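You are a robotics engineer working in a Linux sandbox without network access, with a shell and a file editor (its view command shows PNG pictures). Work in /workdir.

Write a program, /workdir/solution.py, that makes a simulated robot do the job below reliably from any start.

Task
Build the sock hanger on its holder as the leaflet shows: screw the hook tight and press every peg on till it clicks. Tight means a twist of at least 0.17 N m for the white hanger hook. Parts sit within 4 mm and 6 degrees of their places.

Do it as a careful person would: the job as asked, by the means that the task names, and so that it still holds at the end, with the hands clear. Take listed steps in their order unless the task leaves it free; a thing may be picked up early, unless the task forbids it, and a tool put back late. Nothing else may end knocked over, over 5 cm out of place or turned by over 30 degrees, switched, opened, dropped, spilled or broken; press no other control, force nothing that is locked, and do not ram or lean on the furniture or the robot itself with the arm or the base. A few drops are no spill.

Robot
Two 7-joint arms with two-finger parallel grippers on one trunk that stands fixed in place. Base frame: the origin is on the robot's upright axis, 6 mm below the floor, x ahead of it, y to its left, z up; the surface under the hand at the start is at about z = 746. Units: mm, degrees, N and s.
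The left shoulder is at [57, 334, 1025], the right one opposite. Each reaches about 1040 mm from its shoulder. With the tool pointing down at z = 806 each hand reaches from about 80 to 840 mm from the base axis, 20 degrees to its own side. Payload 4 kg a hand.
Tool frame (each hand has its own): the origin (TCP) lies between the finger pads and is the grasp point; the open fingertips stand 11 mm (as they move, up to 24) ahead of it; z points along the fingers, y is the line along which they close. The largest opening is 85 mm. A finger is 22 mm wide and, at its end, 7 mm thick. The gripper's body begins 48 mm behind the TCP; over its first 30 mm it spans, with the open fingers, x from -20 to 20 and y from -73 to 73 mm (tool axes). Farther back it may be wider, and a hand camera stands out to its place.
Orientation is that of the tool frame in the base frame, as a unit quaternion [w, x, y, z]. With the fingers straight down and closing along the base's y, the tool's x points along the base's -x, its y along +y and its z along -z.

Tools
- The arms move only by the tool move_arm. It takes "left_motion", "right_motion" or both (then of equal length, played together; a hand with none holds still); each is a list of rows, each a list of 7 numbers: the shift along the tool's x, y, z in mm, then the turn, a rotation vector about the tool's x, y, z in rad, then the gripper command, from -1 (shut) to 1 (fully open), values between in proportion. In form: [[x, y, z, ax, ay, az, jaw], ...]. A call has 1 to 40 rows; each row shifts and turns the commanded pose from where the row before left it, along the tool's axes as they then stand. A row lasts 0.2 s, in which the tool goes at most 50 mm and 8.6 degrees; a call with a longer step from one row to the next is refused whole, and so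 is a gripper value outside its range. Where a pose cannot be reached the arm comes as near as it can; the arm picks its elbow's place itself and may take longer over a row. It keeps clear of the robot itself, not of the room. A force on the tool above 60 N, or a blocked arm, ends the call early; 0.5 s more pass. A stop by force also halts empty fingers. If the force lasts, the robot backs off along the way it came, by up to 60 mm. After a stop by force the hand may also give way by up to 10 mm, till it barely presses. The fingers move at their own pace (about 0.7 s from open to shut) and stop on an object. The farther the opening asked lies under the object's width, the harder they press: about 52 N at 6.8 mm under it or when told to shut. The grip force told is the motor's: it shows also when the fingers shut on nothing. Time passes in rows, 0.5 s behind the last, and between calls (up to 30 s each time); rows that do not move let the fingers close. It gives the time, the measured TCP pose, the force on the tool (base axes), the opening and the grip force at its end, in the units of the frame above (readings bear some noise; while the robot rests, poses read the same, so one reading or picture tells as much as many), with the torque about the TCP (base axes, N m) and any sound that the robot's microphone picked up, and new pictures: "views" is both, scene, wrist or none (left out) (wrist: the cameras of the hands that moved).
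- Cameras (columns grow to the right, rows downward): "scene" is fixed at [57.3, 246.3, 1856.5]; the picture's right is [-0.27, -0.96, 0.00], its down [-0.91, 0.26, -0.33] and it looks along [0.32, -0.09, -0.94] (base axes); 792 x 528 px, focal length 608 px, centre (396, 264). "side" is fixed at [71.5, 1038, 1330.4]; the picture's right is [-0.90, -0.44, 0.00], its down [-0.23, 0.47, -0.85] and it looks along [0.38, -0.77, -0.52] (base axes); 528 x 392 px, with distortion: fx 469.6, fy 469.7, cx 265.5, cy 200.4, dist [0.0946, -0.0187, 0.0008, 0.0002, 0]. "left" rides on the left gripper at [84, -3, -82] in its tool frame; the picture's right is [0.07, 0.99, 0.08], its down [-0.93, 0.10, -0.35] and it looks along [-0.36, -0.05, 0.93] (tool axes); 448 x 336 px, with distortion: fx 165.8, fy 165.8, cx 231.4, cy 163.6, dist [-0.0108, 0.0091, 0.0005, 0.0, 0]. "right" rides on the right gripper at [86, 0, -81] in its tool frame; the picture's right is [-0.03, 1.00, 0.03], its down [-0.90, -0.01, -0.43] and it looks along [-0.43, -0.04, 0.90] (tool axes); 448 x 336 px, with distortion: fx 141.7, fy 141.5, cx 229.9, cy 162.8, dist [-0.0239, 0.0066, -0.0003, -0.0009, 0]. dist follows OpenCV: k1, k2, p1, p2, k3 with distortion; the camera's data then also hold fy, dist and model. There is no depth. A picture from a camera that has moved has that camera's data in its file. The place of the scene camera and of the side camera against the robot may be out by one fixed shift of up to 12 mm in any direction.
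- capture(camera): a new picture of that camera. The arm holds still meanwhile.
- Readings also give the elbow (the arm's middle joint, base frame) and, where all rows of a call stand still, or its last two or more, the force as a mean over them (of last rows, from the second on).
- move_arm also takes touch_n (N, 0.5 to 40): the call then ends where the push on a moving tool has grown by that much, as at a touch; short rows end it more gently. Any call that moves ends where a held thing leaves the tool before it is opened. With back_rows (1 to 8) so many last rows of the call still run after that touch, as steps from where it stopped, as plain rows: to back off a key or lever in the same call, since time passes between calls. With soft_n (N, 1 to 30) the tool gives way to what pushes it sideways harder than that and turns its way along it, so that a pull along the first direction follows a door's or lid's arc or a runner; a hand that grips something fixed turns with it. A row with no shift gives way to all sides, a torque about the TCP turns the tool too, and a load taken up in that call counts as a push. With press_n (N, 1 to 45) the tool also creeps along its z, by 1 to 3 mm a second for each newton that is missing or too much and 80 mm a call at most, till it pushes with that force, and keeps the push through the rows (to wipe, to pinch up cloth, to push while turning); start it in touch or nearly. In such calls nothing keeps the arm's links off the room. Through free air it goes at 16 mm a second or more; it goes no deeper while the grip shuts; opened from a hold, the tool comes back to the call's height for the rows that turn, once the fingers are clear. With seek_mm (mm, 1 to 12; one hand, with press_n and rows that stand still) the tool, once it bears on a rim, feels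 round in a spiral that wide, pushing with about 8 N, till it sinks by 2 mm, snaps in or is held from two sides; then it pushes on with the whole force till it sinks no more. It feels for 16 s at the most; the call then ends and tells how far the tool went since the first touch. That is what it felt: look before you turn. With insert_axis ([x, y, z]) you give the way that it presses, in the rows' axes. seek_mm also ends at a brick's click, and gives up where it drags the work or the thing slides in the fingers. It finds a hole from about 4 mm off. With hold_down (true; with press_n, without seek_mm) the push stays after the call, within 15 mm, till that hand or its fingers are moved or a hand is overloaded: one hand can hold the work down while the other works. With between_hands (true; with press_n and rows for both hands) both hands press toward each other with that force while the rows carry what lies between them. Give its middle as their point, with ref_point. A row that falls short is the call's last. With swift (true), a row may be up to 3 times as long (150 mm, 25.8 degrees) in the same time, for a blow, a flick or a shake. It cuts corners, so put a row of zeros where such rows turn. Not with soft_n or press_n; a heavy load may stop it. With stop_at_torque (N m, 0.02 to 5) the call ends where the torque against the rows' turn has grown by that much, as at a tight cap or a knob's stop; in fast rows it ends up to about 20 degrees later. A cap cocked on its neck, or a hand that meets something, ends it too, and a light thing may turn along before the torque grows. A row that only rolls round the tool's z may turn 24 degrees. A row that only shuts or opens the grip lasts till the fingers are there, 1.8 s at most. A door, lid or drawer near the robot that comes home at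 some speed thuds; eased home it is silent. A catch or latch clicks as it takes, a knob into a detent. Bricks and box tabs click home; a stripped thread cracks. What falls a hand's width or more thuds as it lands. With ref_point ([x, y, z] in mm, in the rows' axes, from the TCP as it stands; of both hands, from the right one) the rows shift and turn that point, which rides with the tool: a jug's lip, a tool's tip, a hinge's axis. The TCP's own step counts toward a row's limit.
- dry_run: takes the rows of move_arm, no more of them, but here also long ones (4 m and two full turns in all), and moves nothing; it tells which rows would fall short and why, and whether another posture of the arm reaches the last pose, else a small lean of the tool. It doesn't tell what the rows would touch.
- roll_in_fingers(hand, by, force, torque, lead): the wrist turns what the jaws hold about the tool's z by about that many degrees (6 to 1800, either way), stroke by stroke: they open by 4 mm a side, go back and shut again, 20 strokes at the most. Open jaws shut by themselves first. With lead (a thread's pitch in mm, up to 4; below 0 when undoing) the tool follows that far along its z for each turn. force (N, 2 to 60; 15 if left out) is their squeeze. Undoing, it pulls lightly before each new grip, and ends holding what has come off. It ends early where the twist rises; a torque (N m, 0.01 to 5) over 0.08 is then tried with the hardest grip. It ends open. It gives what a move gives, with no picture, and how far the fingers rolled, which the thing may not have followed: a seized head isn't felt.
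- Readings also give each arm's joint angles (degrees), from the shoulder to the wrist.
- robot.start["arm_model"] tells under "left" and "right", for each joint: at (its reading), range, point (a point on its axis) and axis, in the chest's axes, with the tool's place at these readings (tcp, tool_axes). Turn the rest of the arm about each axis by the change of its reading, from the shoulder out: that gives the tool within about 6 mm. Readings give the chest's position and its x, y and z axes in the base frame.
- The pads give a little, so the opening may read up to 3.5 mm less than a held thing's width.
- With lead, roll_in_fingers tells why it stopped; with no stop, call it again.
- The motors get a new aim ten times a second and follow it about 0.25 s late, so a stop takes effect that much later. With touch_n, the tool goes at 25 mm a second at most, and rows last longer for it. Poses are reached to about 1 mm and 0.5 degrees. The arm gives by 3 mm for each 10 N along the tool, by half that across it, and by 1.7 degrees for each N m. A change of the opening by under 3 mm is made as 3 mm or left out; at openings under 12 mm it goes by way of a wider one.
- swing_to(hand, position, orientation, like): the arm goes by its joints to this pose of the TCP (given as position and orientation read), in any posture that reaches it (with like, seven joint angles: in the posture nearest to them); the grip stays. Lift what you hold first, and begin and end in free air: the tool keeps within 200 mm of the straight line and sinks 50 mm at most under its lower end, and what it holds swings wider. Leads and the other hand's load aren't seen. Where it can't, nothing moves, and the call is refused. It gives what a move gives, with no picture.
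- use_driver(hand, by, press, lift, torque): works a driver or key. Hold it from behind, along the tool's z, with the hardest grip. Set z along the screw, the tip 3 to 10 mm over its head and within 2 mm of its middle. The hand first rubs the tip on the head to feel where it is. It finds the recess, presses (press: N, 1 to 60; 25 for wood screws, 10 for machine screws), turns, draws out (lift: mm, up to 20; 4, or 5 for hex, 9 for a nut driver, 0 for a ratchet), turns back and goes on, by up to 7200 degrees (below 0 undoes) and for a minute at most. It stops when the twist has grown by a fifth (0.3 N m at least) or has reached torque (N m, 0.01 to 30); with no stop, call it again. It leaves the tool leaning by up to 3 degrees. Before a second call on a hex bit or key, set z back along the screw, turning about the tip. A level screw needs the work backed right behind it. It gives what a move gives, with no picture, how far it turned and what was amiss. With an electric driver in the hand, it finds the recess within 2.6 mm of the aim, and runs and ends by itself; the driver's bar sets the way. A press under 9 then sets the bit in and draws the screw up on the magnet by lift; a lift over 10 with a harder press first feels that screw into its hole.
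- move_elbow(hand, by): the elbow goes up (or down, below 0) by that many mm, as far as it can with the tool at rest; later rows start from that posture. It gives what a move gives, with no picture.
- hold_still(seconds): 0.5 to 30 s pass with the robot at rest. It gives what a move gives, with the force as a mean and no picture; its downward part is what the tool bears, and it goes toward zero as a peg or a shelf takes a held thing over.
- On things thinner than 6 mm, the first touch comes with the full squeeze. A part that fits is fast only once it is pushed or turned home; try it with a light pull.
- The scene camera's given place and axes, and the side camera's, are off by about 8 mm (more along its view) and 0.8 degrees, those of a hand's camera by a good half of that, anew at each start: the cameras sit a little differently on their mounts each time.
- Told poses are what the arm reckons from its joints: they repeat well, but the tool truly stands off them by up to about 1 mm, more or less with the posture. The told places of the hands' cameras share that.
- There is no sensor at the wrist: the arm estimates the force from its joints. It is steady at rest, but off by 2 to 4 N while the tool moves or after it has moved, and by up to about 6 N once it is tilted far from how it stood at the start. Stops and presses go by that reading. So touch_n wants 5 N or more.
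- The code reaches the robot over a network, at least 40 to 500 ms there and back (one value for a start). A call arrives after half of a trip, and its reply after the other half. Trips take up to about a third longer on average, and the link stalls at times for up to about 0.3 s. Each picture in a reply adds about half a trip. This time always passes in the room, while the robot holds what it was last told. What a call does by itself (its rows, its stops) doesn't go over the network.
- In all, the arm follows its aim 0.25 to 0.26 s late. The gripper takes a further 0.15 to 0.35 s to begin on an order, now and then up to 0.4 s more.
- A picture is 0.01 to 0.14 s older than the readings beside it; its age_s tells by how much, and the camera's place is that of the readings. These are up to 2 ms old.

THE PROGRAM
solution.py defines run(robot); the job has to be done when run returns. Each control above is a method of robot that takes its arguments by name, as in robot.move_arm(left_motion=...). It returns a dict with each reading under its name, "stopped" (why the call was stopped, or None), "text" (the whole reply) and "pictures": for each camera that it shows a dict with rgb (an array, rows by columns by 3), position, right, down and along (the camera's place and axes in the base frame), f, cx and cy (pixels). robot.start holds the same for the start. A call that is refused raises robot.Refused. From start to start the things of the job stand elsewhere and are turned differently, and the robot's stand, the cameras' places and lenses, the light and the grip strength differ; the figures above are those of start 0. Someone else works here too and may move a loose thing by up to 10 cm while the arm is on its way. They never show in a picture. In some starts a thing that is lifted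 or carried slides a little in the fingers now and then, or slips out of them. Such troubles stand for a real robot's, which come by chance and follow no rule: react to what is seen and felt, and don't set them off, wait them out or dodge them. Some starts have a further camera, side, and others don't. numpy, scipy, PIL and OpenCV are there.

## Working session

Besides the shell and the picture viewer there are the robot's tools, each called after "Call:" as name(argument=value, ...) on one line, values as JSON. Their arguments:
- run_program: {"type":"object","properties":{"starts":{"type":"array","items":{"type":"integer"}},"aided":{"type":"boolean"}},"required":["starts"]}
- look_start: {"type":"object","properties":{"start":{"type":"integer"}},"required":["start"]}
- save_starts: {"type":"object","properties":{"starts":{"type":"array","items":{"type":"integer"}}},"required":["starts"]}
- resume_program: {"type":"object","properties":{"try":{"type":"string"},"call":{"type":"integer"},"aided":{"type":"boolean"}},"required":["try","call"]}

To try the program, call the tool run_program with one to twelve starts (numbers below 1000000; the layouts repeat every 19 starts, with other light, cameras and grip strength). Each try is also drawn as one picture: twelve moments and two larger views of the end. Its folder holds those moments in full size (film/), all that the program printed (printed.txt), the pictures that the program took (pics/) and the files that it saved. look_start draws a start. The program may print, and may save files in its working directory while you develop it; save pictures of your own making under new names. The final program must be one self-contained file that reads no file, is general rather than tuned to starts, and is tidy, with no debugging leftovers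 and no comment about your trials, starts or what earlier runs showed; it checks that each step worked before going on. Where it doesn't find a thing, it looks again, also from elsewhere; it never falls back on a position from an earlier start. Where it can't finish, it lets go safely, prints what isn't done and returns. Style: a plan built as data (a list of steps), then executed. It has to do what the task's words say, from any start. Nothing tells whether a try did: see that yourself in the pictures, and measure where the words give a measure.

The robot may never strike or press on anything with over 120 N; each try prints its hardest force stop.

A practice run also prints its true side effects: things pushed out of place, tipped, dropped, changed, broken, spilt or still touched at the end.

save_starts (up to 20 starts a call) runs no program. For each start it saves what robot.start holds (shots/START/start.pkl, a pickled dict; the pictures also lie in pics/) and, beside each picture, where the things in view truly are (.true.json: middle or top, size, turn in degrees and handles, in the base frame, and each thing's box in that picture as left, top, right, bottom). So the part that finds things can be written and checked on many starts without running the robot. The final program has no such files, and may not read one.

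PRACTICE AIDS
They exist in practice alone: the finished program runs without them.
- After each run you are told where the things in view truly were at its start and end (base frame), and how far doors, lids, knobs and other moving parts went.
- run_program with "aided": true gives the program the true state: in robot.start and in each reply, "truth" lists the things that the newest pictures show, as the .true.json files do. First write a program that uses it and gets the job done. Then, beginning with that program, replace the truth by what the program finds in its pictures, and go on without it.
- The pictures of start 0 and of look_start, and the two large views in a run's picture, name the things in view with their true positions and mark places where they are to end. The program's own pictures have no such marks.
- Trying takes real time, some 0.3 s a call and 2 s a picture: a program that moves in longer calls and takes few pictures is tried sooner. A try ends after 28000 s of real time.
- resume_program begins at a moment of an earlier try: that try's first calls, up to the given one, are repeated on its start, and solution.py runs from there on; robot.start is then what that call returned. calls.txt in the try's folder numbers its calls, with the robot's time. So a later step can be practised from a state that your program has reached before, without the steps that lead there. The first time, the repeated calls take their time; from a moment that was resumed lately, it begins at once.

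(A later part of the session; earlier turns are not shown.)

```bash
cd /workdir; cat src/90_job.py; cat dev/rec.py; cat b.sh; cat sm.py
```

```text
# ---------------------------------------------------------------- the job

class Job:
    """The steps of the work. Each may be called again after trouble."""

    def __init__(self, robot):
        self.rig = Rig(robot)
        self.shots = [self.rig.shot(camera, picture) for camera, picture in robot.start["pictures"].items()]
        self.bench = self.mover = self.planner = self.fitter = self.colours = None
        self.holders, self.carries, self.attempt = [], [], 0

    def find_holder(self):
        rig = self.rig
        if self.attempt:
            for hand in HANDS:
                aside = upright([330 + 60 * self.attempt, 330 * SIDE[hand], NOMINAL_TABLE + 420], 0) @ FINGERS_DOWN
                rig.swing(hand, aside, rig.arms[hand].best([aside])[0])
            self.shots = [rig.capture(shot.name) for shot in self.shots]
        self.bench = Bench(shift(*spot_holder(self.shots)), 1.0, self.shots)
        unknown = Shape([box(-280, 300, -600, 600, 0, 5)], grain=20)
        self.bench.things.append(Thing("all that may stand about", unknown, "white", self.bench.hub.pose))
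        self.mover, self.shots = Mover(rig, self.bench), []

    def survey(self, hand):
        """Look at the leaflet, at the holder from all sides, which also trues the camera, and at the hand's side of the table."""
        rig, bench, look = self.rig, self.bench, self.mover.look
        hub, side, way = bench.hub.pose[:3, 3], SIDE[hand], -np.copysign(1, rig.joints(hand)[6])
        home = heading(rig.arms[hand].shoulder - hub) + 12 * self.attempt
        shots = look(hand, apply(bench.face, [-40 * side, 140, 0]), 290, 150 * way, -35 * bench.leaflet.pose[:3, 0])
        round_hub = [shot for roll, bearing, lean in [(135, 70, 22), (45, 25, 22), (-45, -25, 22), (-135, -70, 22), (-70, 0, 0)]
                     for shot in look(hand, hub, 220, roll * way, lean * turn((home + bearing) * Z)[:3, 0])]
        pose, scale, fix, share = measure_holder(round_hub, hub)
        if share < 0.75:
            raise Trouble("the holder's outline does not fit the pictures")
        rig.fix[hand], bench.hub.pose = fix, pose
        self.holders.append((pose, scale))
        for shot in shots + round_hub:
            shot.pose = shot.told @ fix
        self.shots += shots + round_hub + self.look_over(hand)

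    def look_over(self, hand):
        places = [(-60, 230), (150, 230), (150, 430), (-60, 430)]
        return [shot for x, y in places for shot in
                self.mover.look(hand, self.bench.hub.pose[:3, 3] + [x, SIDE[hand] * y, -80], 330, 50 * wrap(self.attempt, 3))]

    def read_leaflet(self):
        if self.attempt:
            self.shots += self.mover.look(HANDS[self.attempt % 2], apply(self.bench.face, [0, 100, 0]), 230, 90,
                                          -35 * self.bench.leaflet.pose[:3, 0])
        poses, scales = zip(*self.holders)
        self.bench = Bench(between(poses[0], poses[-1], 0.5), np.mean(scales), self.shots)
        self.colours = peg_colours(self.shots, self.bench.face)
        self.bench.take_stock(self.shots)
        self.bench.leads += self.bench.traces(self.shots)
        self.mover.bench = self.bench
        self.planner, self.fitter = Planner(self.mover), Fitter(self.mover)

    def inspect(self, place):
        """Search close pictures of a place from all sides."""
        shots = []
        for hand in sorted(HANDS, key=lambda hand: -SIDE[hand] * place[1]):
            if len(shots) < 3:
                self.rig.grip(hand, OPEN)
                home = heading(self.rig.arms[hand].shoulder - place)
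                for bearing in np.r_[-115, -40, 40, 115] + 15 * wrap(self.attempt, 3):
                    shots += self.mover.look(hand, place, 240, bearing, 38 * turn((home + bearing) * Z)[:3, 0])
        if shots:
            self.bench.search_round(place, shots)

    def follow_leads(self):
        leads, self.bench.leads, done = self.bench.leads, [], []
        for lead in leads:
            if self.bench.missing() and all(np.linalg.norm(lead - other) > 90 for other in done):
                self.inspect(lead)
                done.append(lead)

    def find_parts(self):
        """Look for what is missing: where it was lost, then all over the table, then wherever its colour shows."""
        bench, shots = self.bench, []
        self.follow_leads()
        for hand in sorted(HANDS, key=self.mover.parked.__contains__):
            if bench.missing():
                self.rig.grip(hand, OPEN)
                shots += self.look_over(hand)
                if shots:
                    bench.take_stock(shots)
        if shots:
            bench.leads += bench.traces(shots)
            self.follow_leads()
        if bench.missing():
            raise Trouble("not found: " + ", ".join(f"{count} {name}" for name, _, count in bench.missing()))

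    def fit(self, name, colour, count):
        """Carry parts of a kind to their seats till `count` of them are there."""
        for _ in range(8):
            self.find_parts()
            things = self.bench.named(name, colour)
            loose = [thing for thing in things if not thing.seat]
            if len(things) - len(loose) >= count:
                return
            self.carries = [self.planner.choose(loose, self.bench.free_seats(colour))]
            self.fitter.pick(*self.carries)
            self.fitter.place(*self.carries)
            self.carries = []
        raise Trouble(f"the {name} does not get to its seat")

    def screw_hook(self):
        if self.attempt:
            for hook in self.bench.named("hook"):
                self.bench.forget(hook)
        self.fit("hook", "plastic", 1)
        self.fitter.screw(*self.bench.named("hook"))

    def square_hanger(self):
        """Screwing and pressing turn the hanger a little on its holder: set the arms back over the posts."""
        bench, arms = self.bench, self.bench.named("arm")
        for _ in range(4):
            hand = min(HANDS, key=self.mover.parked.__contains__) if self.attempt < 2 else HANDS[self.attempt % 2]
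            self.rig.grip(hand, OPEN)
            shots = [shot for roll in (60, -60) for shot in self.mover.look(hand, bench.hub.pose[:3, 3], 270, roll + 15 * self.attempt)]
            if not shots or sum(self.fitter.sight(arm, shots) is None for arm in arms) > 2:
                raise Trouble("the arms are not seen in their places")
            worst = max(arms, key=lambda arm: abs(bench.skew(arm)))
            if abs(bench.skew(worst)) < 1.4 or not (ways := self.planner.holds(worst, grasps(bench.kit, "arm"))):
                return
            self.carries = [ways[0][1]]
            self.fitter.square(*self.carries)
            self.carries = []

    def fit_peg(self, pin, count):
        bench, colour = self.bench, self.colours[pin]
        bench.seats.setdefault(colour, [Seat(arm, bench.kit.peg_seat(pin)) for arm in bench.named("arm")])
        self.fit("peg", colour, count)
        for peg in bench.named("peg", colour):
            if peg.seat and not peg.seat.clicked:
                self.carries = self.planner.pokes(peg)
                self.fitter.press_home(self.carries)
                self.carries = []

    def withdraw(self):
        for hand in HANDS if self.mover else ():
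            self.mover.park(hand)

    def recover(self):
        """After trouble: put back what is still held, and bring the hands clear, the one that presses harder first."""
        rig, mover, fitter = self.rig, self.mover, self.fitter
        if not fitter:
            return
        for thing, seat, hand, grasp in self.carries:
            self.planner.failures.update([(thing, grasp, hand), (seat, grasp, hand)])
            if hand in mover.loads:
                thing.pose = fitter.load_pose(hand)
                rig.move(hand, [shift(z=LIFT[thing.name]) @ rig.aim[hand]], step=12)
                if rig.gap(hand) > 2:
                    fitter.place(Carry(thing, fitter.source, hand, grasp))
                else:
                    self.bench.forget(thing)
        self.carries = []
        for hand in sorted(set(HANDS) - mover.parked, key=lambda hand: -rig.force(hand)[2]):
            fitter.let_go(hand)

    def set_down(self):
        """Lower what could not be put back onto whatever is below it."""
        for hand in list(self.mover.loads) if self.mover else ():
            self.rig.move(hand, [shift(z=-400) @ self.rig.aim[hand]], step=5, touch_n=6)
            self.fitter.let_go(hand)


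Step = namedtuple("Step", "what do arguments", defaults=[()])
ATTEMPTS = 5

PLAN = [
    Step("find the holder", Job.find_holder),
    *(Step(f"look round with the {hand} hand", Job.survey, (hand,)) for hand in HANDS),
    Step("read the leaflet", Job.read_leaflet),
    Step("find all parts", Job.find_parts),
    *(Step(f"fit arm {count}", Job.fit, ("arm", "teal", count)) for count in range(1, 7)),
    Step("set the hook on the hub", Job.fit, ("hook", "plastic", 1)),
    Step("screw the hook tight", Job.screw_hook),
    Step("square the hanger for the inner pegs", Job.square_hanger),
    *(Step(f"press on inner peg {count}", Job.fit_peg, (0, count)) for count in range(1, 7)),
    Step("square the hanger for the outer pegs", Job.square_hanger),
    *(Step(f"press on outer peg {count}", Job.fit_peg, (1, count)) for count in range(1, 7)),
    Step("leave the hanger square on its holder", Job.square_hanger),
    Step("take the hands away", Job.withdraw),
]
GIVING_UP = [Job.recover, Job.set_down, Job.withdraw]


def run(robot):
    job = Job(robot)
    for number, step in enumerate(PLAN):
        for job.attempt in range(ATTEMPTS):
            try:
                if job.attempt:
                    job.recover()
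                step.do(job, *step.arguments)
                break
            except (Trouble, robot.Refused) as trouble:
                print(f"Could not {step.what} yet: {trouble}")
        else:
            for action in GIVING_UP:
                with suppress(Trouble, robot.Refused):
                    action(job)
            print("Not done: " + "; ".join(step.what for step in PLAN[number:]))
            return
    print("The hanger is built.")


import pickle, sys, time, traceback
_out=sys.stdout
sys.stdout=open('out.txt','w',buffering=1)
LOG=[]; TRUTH=[]
def r1(v): return np.round(v,1).tolist()
def six(a,b): d=inverse(a)@b; return r1(np.r_[d[:3,3],turn_of(d)])
_note=Rig._note; NC=[0]
def note_(self,r): NC[0]+=1; _note(self,r)
Rig._note=note_
def capture_(self,camera):
    NC[0]+=1; r=self.robot.capture(camera=camera); TRUTH[:]=r.get('truth') or []
    return self.shot(camera,r['pictures'][camera])
Rig.capture=capture_
def terr(th):
    c=[t for t in TRUTH if th.name in t['name']]
    if not c: return ''
    t=min(c,key=lambda t:np.linalg.norm(t['centre']-th.middle)); return f"true{r1(th.pose[:3,:3].T@(t['centre']-th.middle))} {wrap(t['yaw']-heading(th.pose[:3,0])):.0f} t{t.get('tilt','')}"
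_shot=Rig.shot
def shot_(self,camera,picture):
    J=getattr(self,'job',None)
    c=dict(picture); c.update(hand=camera,tag=sys._getframe(2).f_code.co_name,fix=self.fix[camera],truth=list(TRUTH),read={k:v for k,v in self.now.items() if k not in('pictures','text')})
    if J and J.fitter: c.update(things=[(t.name,t.colour,t.pose,t.seat is not None) for t in J.bench.things],scale=J.bench.kit.scale,loads={h:(J.bench.things.index(l[0]),l[1]) for h,l in J.mover.loads.items() if l[0] in J.bench.things})
    with open('log.pks','ab') as f: pickle.dump(c,f)
    print(f'  pic {len(LOG)} {c["tag"]}'); LOG.append(0)
    return _shot(self,camera,picture)
Rig.shot=shot_
_swing=Rig.swing
def swing_(self,hand,pose,q):
    q0=self.joints(hand); t0=self.now['clock']; r=_swing(self,hand,pose,q); L=self.now
    print(f'  {t0:.0f}-{L["clock"]:.0f} swing {hand[0]} {np.round(pose[:3,3]).astype(int)} by {np.abs(q-q0).max():.0f} dq {np.abs(q-self.joints(hand)).max():.0f} err {apart(self.pose(hand),pose)[0]:.1f} gap {self.gap(hand)}',np.round(q).astype(int).tolist(),r or '',*[l for l in L['text'].split('\n') if l.startswith('heard')]); return r
Rig.swing=swing_
_move=Rig.move
def move_(self,hand,poses,*a,**k):
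    r=_move(self,hand,poses,*a,**k); L=self.now
    print(f'  {L["clock"]:.0f} move {hand[0]} {np.round(poses[-1][:3,3]).astype(int)} err {r1(self.pose(hand)[:3,3]-poses[-1][:3,3])} {apart(self.pose(hand),poses[-1])[1]:.1f} F{L[hand+"_ft_force"]} Tz {L[hand+"_ft_torque"][2]} gap {self.gap(hand)}',*[f'{x}={y}' for x,y in k.items() if x not in('step','rest','angle','insert_axis')],(r or '')[:44],*[l for l in L['text'].split('\n') if l.startswith('heard')]); return r
Rig.move=move_
_adjust=adjust; ADJ=[]
def adjust(*a,**k):
    v,q=_adjust(*a,**k); ADJ.append((v,q)); return v,q
def watch(cls,name,tell):
    f=getattr(cls,name)
    def g(self,*a,**k):
        ADJ.clear(); r=None
        try:
            r=f(self,*a,**k); return r
        finally:
            try: print(' >',name,tell(self,r,*a),*[f'{r1(v)} q{q:.2f}' for v,q in ADJ[:3] if name not in('take_stock','choose','search_round')])
            except Exception as e: print(' >',name,'?',repr(e))
    setattr(cls,name,g)
watch(Fitter,'confirm',lambda s,r,t,h:terr(t))
watch(Fitter,'sight_load',lambda s,r,h:(setattr(s.mover.loads[h][0],'pose',r.tool@s.mover.loads[h][1]),terr(s.mover.loads[h][0]))[1])
watch(Fitter,'sight',lambda s,r,t,shots:f'skew {s.bench.skew(t):.1f} {terr(t)}' if t.name=='arm' else '')
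watch(Fitter,'lower',lambda s,r,c,seat:f'{r} {six(seat,s.load_pose(c.hand))}')
watch(Fitter,'check',lambda s,r,t,shots:f'{terr(t)}')
watch(Fitter,'press',lambda s,r,h,most:f'{most} {s.rig.clicked()} {r1(r)}')
def tell(r): return f'{r.hand} at {r1(r.thing.middle)} to {r1(r.seat.pose[:3,3])} {r.seat.parent.name} tilt {angle_between((r.seat.pose@r.grasp.pose)[:3,2],-Z):.0f} w {r.grasp.width:.0f}'
watch(Planner,'choose',lambda s,r,*a:tell(r))
watch(Planner,'pokes',lambda s,r,*a:' | '.join(map(tell,r)))
watch(Fitter,'twist',lambda s,r,*a:f'{r[0]:.0f} {r[1]:.2f}')
watch(Bench,'search_round',lambda s,r,*a:f'{r1(a[0])} {s.missing()} {s.things[-1].name} {terr(s.things[-1])} {s.things[-1].seat is not None}')
watch(Bench,'take_stock',lambda s,r,*a:s.missing())
_init=Job.__init__
def init_(self,robot): _init(self,robot); self.rig.job=self; globals()['JOB']=self
Job.__init__=init_
def _step(s):
    def do(job,*a): print('STEP',s.what,job.attempt,f'cpu {time.process_time():.0f} call {NC[0]}'); return getattr(Job,s.do.__name__)(job,*a)
    return s._replace(do=do)
PLAN=[_step(s) for s in PLAN]
_run=run
def run(robot):
    try: _run(robot)
    except Exception: print('CRASH',traceback.format_exc()[-900:].replace('\n',' | '))
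    for l in open('out.txt'):
        if l[:4] in('Coul','Not ','CRAS','The '): _out.write(l[:900 if l[1]=='R' else 130].rstrip()+'\n')
cd /workdir; cat src/*.py dev/rec.py $1 > solution.py; python -c "import ast;ast.parse(open('/workdir/solution.py').read())"
# sm.py runglob : compact per-step summary
import sys,re,glob
pat=sys.argv[2] if len(sys.argv)>2 else ''
for d in sorted(glob.glob(f'/workdir/runs/{sys.argv[1]}')):
    print('==',d.split('/')[-1]); t=open(d+'/out.txt').read()
    for b in t.split('STEP ')[1:]:
        h=b.split('\n')[0].split(' cpu')[0]
        if not re.search(pat,h): continue
        ts=re.findall(r'^  (\d+)',b,re.M); o=[h.replace('press on ','').replace(' peg','').replace(' the','')[:22],f'{int(ts[-1])-int(ts[0])}s' if ts else '']; pre=None
        for l in b.split('\n'):
            if '> choose' in l and 'tilt' in l: o.append(l.split()[2][0]+l.split('tilt ')[1].replace(' w ','w')+'SPOT'*('holder' in l))
            if '> pokes' in l: o.append('POKE '+','.join(p.split(' at ')[0].split()[-1][0]+p.split('tilt ')[-1].split()[0] for p in l.split('|')))
            if '> sight skew' in l: o.append(l.split()[3])
            if 'square' in h and l.endswith('hover'): o.append('|GRIP')
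            if 'square' in h and l.endswith('look') and o[-1]!='|': o.append('|')
            elif 'square' not in h and l.endswith('look'): o.append('L')
            if 'seek_mm' in l: o.append('SEEK')
            if '> twist' in l and int(l.split()[2])<30: o.append('/'.join(l.split()[2:4]))
            if 'snap' in l: o.append(f'snap'+('@touch' if 'touch_n' in l else pre))
            if '> press' in l and 'False' in l: o.append('upto'+pre)
            if '> lower' in l and '[' in l:
                v=eval(l[l.index('['):]); o.append(l[9:10]+f'{v[2]}'+(str(v).replace(',','') if max(map(abs,v[:2]+v[3:]))>1.5 else ''))
            if l.startswith('Could'): o.append('!!'+l.split('yet:')[1][:60])
            if m:=re.search(r'F(\[.*?\])',l): pre=str([round(x) for x in eval(m[1])]).replace(',','')
        print(*o)
```

```bash
cd /workdir; cat src/65_bench.py src/70_rig.py src/75_move.py
```

```text
# ---------------------------------------------------------------- what stands on the table

STOCK = [("rack", "warm", 2), ("arm", "teal", 6), ("peg", "yellow", 6), ("peg", "pink", 6), ("hook", "plastic", 1)]
LYING, STANDING, ANYHOW = [4, 4, 0.5, 2, 0.5, 5], [1.5, 1.5, 0.5, 1, 1, 2], [5, 5, 5, 12, 6, 6]
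SURE = {"rack": 0.62, "arm": 0.62, "peg": 0.5, "hook": 0.7}


class Bench:
    """The things known to be on the table, and ways to find the others. `leads` are places where things were lost."""

    def __init__(self, holder, scale, shots):
        self.kit = Kit(scale)
        self.table = holder[2, 3] + scale * Kit.TABLE
        self.stand, self.hub = Thing("holder", self.kit.stand, "wood", holder), Thing("hub", self.kit.hub, "white", holder)
        self.leaflet, self.face = find_leaflet(shots, holder[:3, 3], self.table)
        self.things, self.leads, self.used = [self.stand, self.hub, self.leaflet], [], []
        self.seats = {"teal": [Seat(self.hub, self.kit.arm_seat(slot)) for slot in range(6)],
                      "plastic": [Seat(self.hub, upright(8.5 * scale * Z, yaw)) for yaw in range(0, 360, 20)]}

    def named(self, name, colour=None):
        return [thing for thing in self.things if thing.name == name and colour in (None, thing.colour)]

    def missing(self):
        counts = [(name, colour, count - len(self.named(name, colour))) for name, colour, count in STOCK]
        return [entry for entry in counts if entry[2] > 0]

    def free_seats(self, colour):
        return [seat for seat in self.seats.get(colour, ()) if all(thing.seat is not seat for thing in self.things)]

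    def forget(self, thing):
        if thing in self.things:
            self.things.remove(thing)
            self.leads.append(np.minimum(thing.middle, [np.inf, np.inf, self.table + 90]))

    def views(self, shots, *without):
        """Each picture with a screen of the robot and the known things."""
        solids = [solid for thing in self.things if thing not in without for solid in thing.solids]
        for shot in shots:
            shot.woods = [thing.solids for thing in self.named("rack") + [self.stand]]
        return [(shot, heights(shot, shot.robot + solids)) for shot in shots]

    def vacant(self, places):
        """Those places that lie in the work area and off the leaflet."""
        inside = (np.abs(places[:, :2] - self.hub.pose[:2, 3] - [40, 0]) < [400, 660]).all(1) & (places[:, 0] > 170)
        footprint = cKDTree(apply(self.leaflet.pose, self.leaflet.shape.skin)[:, :2])
        return places[inside & (footprint.query(places[:, :2])[0] > 20)]

    def spot(self, pose):
        """A pose off the hanger, as a seat."""
        return Seat(self.stand, inverse(self.stand.pose) @ pose)

    def spots(self, thing):
        """Ways to lay a thing down in roomy places, which lie between places where things lay, and so on the table."""
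        used, shape = np.array(self.used)[:, :2], thing.shape
        places = thinned((used[:, None] + used).reshape(-1, 2) / 2, 30)
        taken = cKDTree(np.vstack([apply(other.pose, other.shape.skin)[:, :2] for other in self.things if other is not thing]))
        beyond = np.linalg.norm(places - self.hub.pose[:2, 3], axis=1) - 160
        worth = np.minimum(np.minimum(taken.query(places)[0], beyond), 170) - np.linalg.norm(np.abs(places) - [500, 250], axis=1) / 5
        rests = {"arm": [np.eye(4), turn(-90 * Y)], "hook": [np.eye(4)], "peg": []}[thing.name]
        rests = rests + [max(shape.rests, key=lambda rest: rest[2, :3] @ thing.pose[2, :3])]
        return [self.spot(upright([*place, self.table], yaw) @ shift(*-apply(rest, shape.middle)[:2]) @ rest)
                for place in scattered(places[np.argsort(-worth)[:18]], 3) for yaw in range(0, 360, 45) for rest in rests]

    def overhangs(self, seat):
        return np.linalg.norm((seat.pose - self.hub.pose)[:2, 3]) > Kit.POST_RADIUS * self.kit.scale

    def swivel(self, x, y, angle):
        """A small shift, and a turn about the hub."""
        return self.hub.pose @ upright((x, y, 0), angle) @ inverse(self.hub.pose)

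    def skew(self, arm):
        """By what angle about the hub a fitted arm is off its post."""
        now, meant = (apply(inverse(self.hub.pose) @ pose, 101 * self.kit.scale * X) for pose in (arm.pose, arm.seat.pose))
        return wrap(heading(now) - heading(meant))

    def displace(self, arm, change):
        """Note that a fitted arm has moved, with its pegs."""
        for thing in [arm] + [peg for peg in self.named("peg") if peg.seat and peg.seat.parent is arm]:
            thing.pose = change @ thing.pose

    def _admit(self, tried, ratings, count):
        """Add up to `count` of the supposed things, the surest first."""
        for best in np.argsort(ratings)[::-1]:
            thing = tried[best]
            rivals = [other for other in self.things if other.name == thing.name or thing.name in ("hook", "rack") and not thing.seat]
            if count and ratings[best] > SURE[thing.name] and not any(map(thing.overlaps, rivals)):
                self.things.append(thing)
                self.used.append(thing.middle)
                count -= 1

    def search(self, name, colour, shots, count):
        """Add things of a kind that lie on the table in their usual way."""
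        shape, views = getattr(self.kit, name), self.views(shots)
        rests = [np.eye(4)] + [rest for rest in shape.rests if name == "hook" and rest[2, 0] < -0.97]
        tried = [Thing(name, shape, colour, pose) for rest in rests if count for pose in
                 itertools.islice(guesses(shape, colour, shift(z=self.table) @ rest, views, self.vacant), 4 + 4 * count)]
        self._admit(tried, [rating(thing, views, LYING, [5, 3, 2, 1.5]) for thing in tried], count)

    def search_rack(self, rack, shots):
        """Add the pegs that stand in a rack's holes."""
        places = [[rack.pose @ way for way in ways] for ways in self.kit.rack_places()]
        for ways in places:
            tried = [Thing(name, self.kit.peg, colour, pose) for name, colour, _ in self.missing() if name == "peg" for pose in ways]
            if tried and not any(map(tried[0].overlaps, self.named("peg"))):
                others = [solid for other in places if other is not ways for solid in placed(other[0], self.kit.peg.solids[2:])]
                views = [(shot, np.maximum(screen, heights(shot, others))) for shot, screen in self.views(shots)]
                self._admit(tried, [rating(peg, views, STANDING, [2.5, 1.5, 1.5]) for peg in tried], 1)

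    def take_stock(self, shots):
        """Look for what is missing where and as such things are laid out."""
        self.search("rack", "warm", shots, 2 - len(self.named("rack")))
        for rack in self.named("rack"):
            self.search_rack(rack, shots)
        for name, colour, count in self.missing():
            if name in ("arm", "hook"):
                self.search(name, colour, shots, count)

    def search_round(self, place, shots):
        """Look in close pictures of a place for missing parts, however they lie, and in the free seats."""
        def near(points):
            return self.vacant(points[np.linalg.norm((points - place)[:, :2], axis=1) < 190])

        for rack in self.named("rack"):
            self.search_rack(rack, shots)
        for name, colour, _ in self.missing():
            shape, views = getattr(self.kit, name), self.views(shots)
            if name in ("arm", "peg"):
                poses = poses_along(shape, next(blobs(colour, self.table + np.arange(3, 140, 4), 3, views, near), None))
            else:
                poses = [pose for rest in (shape.rests if name == "hook" else [np.eye(4)]) for pose in
                         itertools.islice(guesses(shape, colour, shift(z=self.table) @ rest, views, near), 3)]
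            tried = [Thing(name, shape, colour, pose) for pose in poses]
            ratings = [rating(thing, views, ANYHOW, [8, 6, 4, 3, 2, 1.5]) for thing in tried]
            for seat in self.free_seats(colour):
                tried.append(Thing(name, shape, colour, seat.pose))
                ratings.append(rating(tried[-1], views, ANYHOW, [8, 6, 4, 3, 2, 1.5]))
            for thing in tried:
                thing.seat = next((seat for seat in self.free_seats(colour) if thing.sits_in(seat)), None)
            self._admit(tried, ratings, 1)

    def traces(self, shots):
        """Places where the colour of a missing part shows."""
        views, levels = self.views(shots), self.table + np.r_[5, 15, 28, 60, 100, 120]
        return [blob.mean(0) for name, colour, _ in self.missing() if name != "rack"
                for blob in itertools.islice(blobs(colour, levels, 6, views, self.vacant), 2)]

    def forget_moved(self, shot, *held):
        """Forget the loose things whose place on the table is in plain sight and empty."""
        for thing in [thing for thing in self.things[3:] if not thing.seat and thing.name != "peg" and thing not in held]:
            if np.linalg.norm(shot.local(thing.middle)) < 330 and shot.shows(shot.project(thing.middle), 20):
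                strength, visible = seen(shot, thing.colour, apply(thing.pose, thing.shape.core), self.views([shot], thing)[0][1])
                if visible.mean() > 0.6 and strength.sum() < 0.12 * visible.sum():
                    for lost in [thing] + [peg for peg in self.named("peg") if not peg.seat and peg.overlaps(thing)]:
                        self.forget(lost)


# ---------------------------------------------------------------- the robot

OPEN, SHUT = 85.0, 0.0
SIDE = {"left": 1.0, "right": -1.0}
OTHER = {"left": "right", "right": "left"}


class Rig:
    """The robot's controls in terms of poses. `aim` follows each hand's commanded pose."""

    def __init__(self, robot):
        self.robot, self.now = robot, dict(robot.start)
        chest = frame(self.now["chest position"], np.array(self.now["chest axes"]).T)
        self.arms = {hand: Kinematics(self.now["arm_model"][hand], chest) for hand in HANDS}
        self.aim = {hand: self.pose(hand) for hand in HANDS}
        self.opening = {hand: OPEN for hand in HANDS}
        self.mounts = {hand: [] for hand in HANDS}
        self.fix = {camera: np.eye(4) for camera in HANDS + ("scene", "side")}
        self.sounds = []

    def pose(self, hand):
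        w, *xyz = self.now[hand + "_orientation"]
        return frame(self.now[hand + "_position"], Rotation.from_quat([*xyz, w]).as_matrix())

    def joints(self, hand):
        return np.array(self.now[hand + "_joint angles"], float)

    def gap(self, hand):
        return float(np.clip(self.now[hand + "_finger_gap"], SHUT, OPEN))

    def twist(self, hand):
        return self.now[hand + "_ft_torque"][2]

    def force(self, hand):
        return np.array(self.now[hand + "_ft_force"], float)

    def clicked(self):
        return any("snap" in sound or "click" in sound for sound in self.sounds)

    def mount(self, hand):
        """The told place of the hand's camera in the tool's frame."""
        mean = np.mean(self.mounts[hand], 0)
        left, _, right = np.linalg.svd(mean[:3, :3])
        return frame(mean[:3, 3], left @ right)

    def body(self, camera):
        """Solids of the robot that may stand in a camera's view."""
        solids = []
        for hand in HANDS:
            parts = gripper(round(self.gap(hand))).solids
            solids += placed(self.pose(hand), parts[:7] if hand == camera else parts)
            if hand != camera:
                joints = self.arms[hand].forward(self.joints(hand)[None])[1][0, [0, 1, 3, 5]]
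                for a, b in zip(joints, joints[1:]):
                    solids += [box(-45, 45, -45, 45, -45, 45) + point for point in np.linspace(a, b, 6)]
        return solids

    def shot(self, camera, picture):
        shot = Shot(picture, camera, self.fix[camera])
        shot.robot = self.body(camera)
        if camera in HANDS:
            self.mounts[camera].append(inverse(self.pose(camera)) @ shot.told)
            shot.tool = shot.told @ inverse(self.mount(camera))
        return shot

    def capture(self, camera):
        return self.shot(camera, self.robot.capture(camera=camera)["pictures"][camera])

    def _note(self, reply):
        self.now.update(reply)
        self.sounds += [line.lower() for line in reply["text"].splitlines() if line.startswith("heard")]

    def rows(self, hand, poses, step=48.0, angle=8.4):
        jaw, rows = self.opening[hand] / OPEN * 2 - 1, []
        for a, b in zip([self.aim[hand]] + poses, poses):
            count = max(1, int(np.ceil(np.max(np.divide(apart(a, b), (step, angle))))))
            stops = [between(a, b, share) for share in np.linspace(0, 1, count + 1)]
            for move in (inverse(p) @ q for p, q in zip(stops, stops[1:])):
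                rows.append([*move[:3, 3].tolist(), *np.radians(turn_of(move)).tolist(), jaw])
        return rows

    def move(self, hand, poses, step=48.0, angle=8.4, rest=0, **options):
        """Go through the poses in straight lines; tells why the robot stopped, if it did."""
        rows = self.rows(hand, poses + poses[-1:] * rest, step, angle)
        for first in range(0, len(rows), 40):
            self._note(self.robot.move_arm(**{hand + "_motion": rows[first:first + 40]}, **options))
            if self.now["stopped"]:
                break
        reached = self.pose(hand)
        astray = self.now["stopped"] or options or max(apart(reached, poses[-1])) > 1.5
        self.aim[hand] = reached if astray else between(poses[-1], reached, 0.3)
        return self.now["stopped"]

    def shift(self, hand, by):
        return self.move(hand, [shift(*by) @ self.aim[hand]], step=4)

    def stay(self, hand, rows=1, **options):
        return self.move(hand, [self.aim[hand]], rest=rows - 1, **options)

    def grip(self, hand, opening):
        self.opening[hand] = float(opening)
        return self.stay(hand)

    def swing(self, hand, pose, posture):
        x, y, z, w = Rotation.from_matrix(pose[:3, :3]).as_quat().tolist()
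        self._note(self.robot.swing_to(hand=hand, position=pose[:3, 3].tolist(), orientation=[w, x, y, z],
                                       like=posture.tolist()))
        self.aim[hand] = self.pose(hand)
        return self.now["stopped"]


# ---------------------------------------------------------------- moving clear of everything

AMPLE = 25.0


class Space:
    """What a hand has to keep clear of: clouds of points, the table, and the table's two ends."""

    def __init__(self, clouds, table, ends):
        self.clouds, self.table, self.ends = clouds, table, ends
        self.lows, self.highs = (np.array([pick(cloud, 0) for cloud in clouds]) for pick in (np.min, np.max))

    def room(self, shape, pose, above=1.0):
        """The gap round a shape at a pose, up to AMPLE; it has to stay `above` the table."""
        corners = apply(pose, shape.corners)
        low, high = corners.min(0), corners.max(0)
        if low[2] < self.table + above or low[1] < self.ends[0] or high[1] > self.ends[1]:
            return -AMPLE
        near = np.flatnonzero(((self.highs > low - AMPLE) & (self.lows < high + AMPLE)).all(1))
        points = apply(inverse(pose), np.vstack([self.clouds[i] for i in near] + [np.empty((0, 3))]))
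        points = points[((points > shape.corners.min(0) - AMPLE) & (points < shape.corners.max(0) + AMPLE)).all(1)]
        return min(shape.distance(points).min(), AMPLE) if len(points) else AMPLE


class Mover:
    """Takes the hands from place to place.

    `loads` holds, for each hand, a thing and its pose in the tool. While one hand works the other is parked, unless it
    has a load or is `leaning` on something.
    """

    def __init__(self, rig, bench):
        self.rig, self.bench = rig, bench
        self.loads, self.parked, self.leaning = {}, set(), set()
        middle = bench.hub.pose[1, 3]
        self.ends = min(-490, middle - 600), max(490, middle + 750)
        rig.arms["right"].rightmost = self.ends[0] + 55
        self.parking = {}
        for hand, side in SIDE.items():
            pose = shift(400, side * max(400, side * middle + 460), bench.table + 400) @ FINGERS_DOWN
            self.parking[hand] = pose, rig.arms[hand].best([pose])[0]

    def is_busy(self, hand):
        return hand in self.loads or hand in self.leaning

    def best(self, hand, poses):
        """The best posture for the poses beside the other arm, and its cost."""
        other = OTHER[hand]
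        posture = self.rig.joints(other) if self.is_busy(other) else self.parking[other][1]
        return self.rig.arms[hand].best(poses, self.rig.arms[other].links(tuple(posture)))

    def space(self, *without, beside=None):
        clouds = [apply(thing.pose, thing.shape.skin) for thing in self.bench.things if thing not in without]
        if beside:
            clouds.append(apply(self.rig.pose(OTHER[beside]), gripper(round(self.rig.gap(OTHER[beside]))).skin))
        return Space(clouds, self.bench.table, self.ends)

    def _is_free(self, hand, space, postures):
        """Whether the hand, its load and its arm stay clear while the joints go from posture to posture."""
        rig, other = self.rig, OTHER[hand]
        path = np.vstack([np.linspace(a, b, int(np.abs((b - a) * [3, 3, 3, 3, 2, 2, 1]).max() / 8) + 2)
                          for a, b in zip(postures, postures[1:])])
        poses, joints, _ = rig.arms[hand].forward(path)
        gaps = spacing(links(poses, joints), rig.arms[other].links(tuple(rig.joints(other))))
        if gaps.min() < min(ARM_ROOM, *gaps[[0, -1]]) - 3 or joints[1:, 3:, 1].min() < min(space.ends[0] + 45, joints[0, 3:, 1].min()):
            return False
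        shapes = [(gripper(round(rig.gap(hand))), np.eye(4))]
        if hand in self.loads:
            shapes.append((self.loads[hand][0].shape, self.loads[hand][1]))
        for shape, offset in shapes:
            least = min(AMPLE, *(space.room(shape, pose @ offset) for pose in poses[[0, -1]])) - 3
            if any(space.room(shape, pose @ offset, 12) < least for pose in poses[1:-1]):
                return False
        return True

    def _routes(self, hand, goal, posture):
        """Ways to the goal, the lowest first: a pose to rise to, and the postures to swing through from there."""
        arm, here, joints = self.rig.arms[hand], self.rig.aim[hand], self.rig.joints(hand)

        def lifted(pose, like):
            rises = [shift(z=rise) @ pose for rise in np.arange(35, self.bench.table + 470 - pose[2, 3], 35)]
            return [(pose, like)] + [(up, q) for up in rises if (q := arm.nearest(up, like)) is not None]

        pairs = sorted(itertools.product(lifted(here, joints), lifted(goal, posture)),
                       key=lambda pair: sum(pose[2, 3] ** 2 for pose, _ in pair))
        for (up, first), (_, last) in pairs:
            yield up, [first, last]
        for (up, first), (_, last) in pairs:
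            yield up, [first, np.r_[self.parking[hand][1][:6], (first[6] + last[6]) / 2], last]

    def _legs(self, hand, first, last):
        """Postures that split a swing into legs that are nearly straight."""
        places = self.rig.arms[hand].forward(np.linspace(first, last, 13))[0][:, :3, 3]
        bulge = np.linalg.norm(places - np.linspace(places[0], places[-1], 13), axis=1).max()
        if bulge < 140 and places[:, 2].min() > places[[0, -1], 2].min() - 30:
            return [last]
        return self._legs(hand, first, (first + last) / 2) + self._legs(hand, (first + last) / 2, last)

    def travel(self, hand, goal, posture):
        """Take the hand to the goal; tells whether there was a free way."""
        rig, arm = self.rig, self.rig.arms[hand]
        space = self.space(*self.loads.get(hand, ())[:1], beside=hand)
        route = next((route for route in self._routes(hand, goal, posture) if self._is_free(hand, space, route[1])), None)
        if route is None:
            return False
        self.parked.discard(hand)
        up, postures = route
        if apart(up, rig.aim[hand])[0] > 1:
            self.line(hand, up)
        for leg in [leg for pair in zip(postures, postures[1:]) for leg in self._legs(hand, *pair)]:
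            pose = goal if leg is posture else arm.forward(leg[None])[0][0]
            if stopped := rig.swing(hand, pose, leg):
                raise Trouble(f"the {hand} hand was stopped: {stopped}")
        if max(apart(rig.aim[hand], goal)) > 2:
            self.line(hand, goal, rest=1)
        return True

    def approach(self, hand, *poses):
        """Travel to the first pose, in a posture that suits the others too."""
        self.park(OTHER[hand])
        posture, cost = self.best(hand, poses)
        if not (np.isfinite(cost) and self.travel(hand, poses[0], posture)):
            raise Trouble(f"no free way for the {hand} hand")

    def line(self, hand, *poses, **options):
        for path in (poses, poses[-1:], poses[-1:]):
            if stopped := self.rig.move(hand, list(path), **options):
                raise Trouble(f"the {hand} hand was stopped: {stopped}")
            if max(apart(self.rig.pose(hand), poses[-1])) < 1.8:
                return
        if max(apart(self.rig.pose(hand), poses[-1])) > 6:
            raise Trouble(f"the {hand} hand fell short of its aim")

    def park(self, hand):
        if hand not in self.parked and not self.is_busy(hand):
            if not self.travel(hand, *self.parking[hand]):
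                raise Trouble(f"no free way aside for the {hand} hand")
            self.parked.add(hand)

    def look(self, hand, target, distance, roll=0.0, lean=(0, 0, 0)):
        """A list of one picture of a place, the camera being rolled and leant about as asked; empty if out of reach."""
        eye = self.rig.mount(hand)[:3, 3]
        self.park(OTHER[hand])
        outward, space = unit((target - self.rig.arms[hand].shoulder) * [1, 1, 0]), self.space(beside=hand)
        for farther, extra in itertools.product((0, 50, 100), (0, 12, -12, 24, -24, 36, 48)):
            pose = turn(np.cross(Z, lean - extra * outward)) @ turn((heading(outward) + roll) * Z) @ FINGERS_DOWN
            pose[:3, 3] = target - apply(pose, eye + (distance + farther) * turn(-14 * Y)[:3, 2])
            posture, cost = self.best(hand, [pose])
            if cost < 2 and space.room(gripper(round(self.rig.gap(hand))), pose, AMPLE) >= AMPLE and self.travel(hand, pose, posture):
                return [self.rig.capture(hand)]
        return []
```

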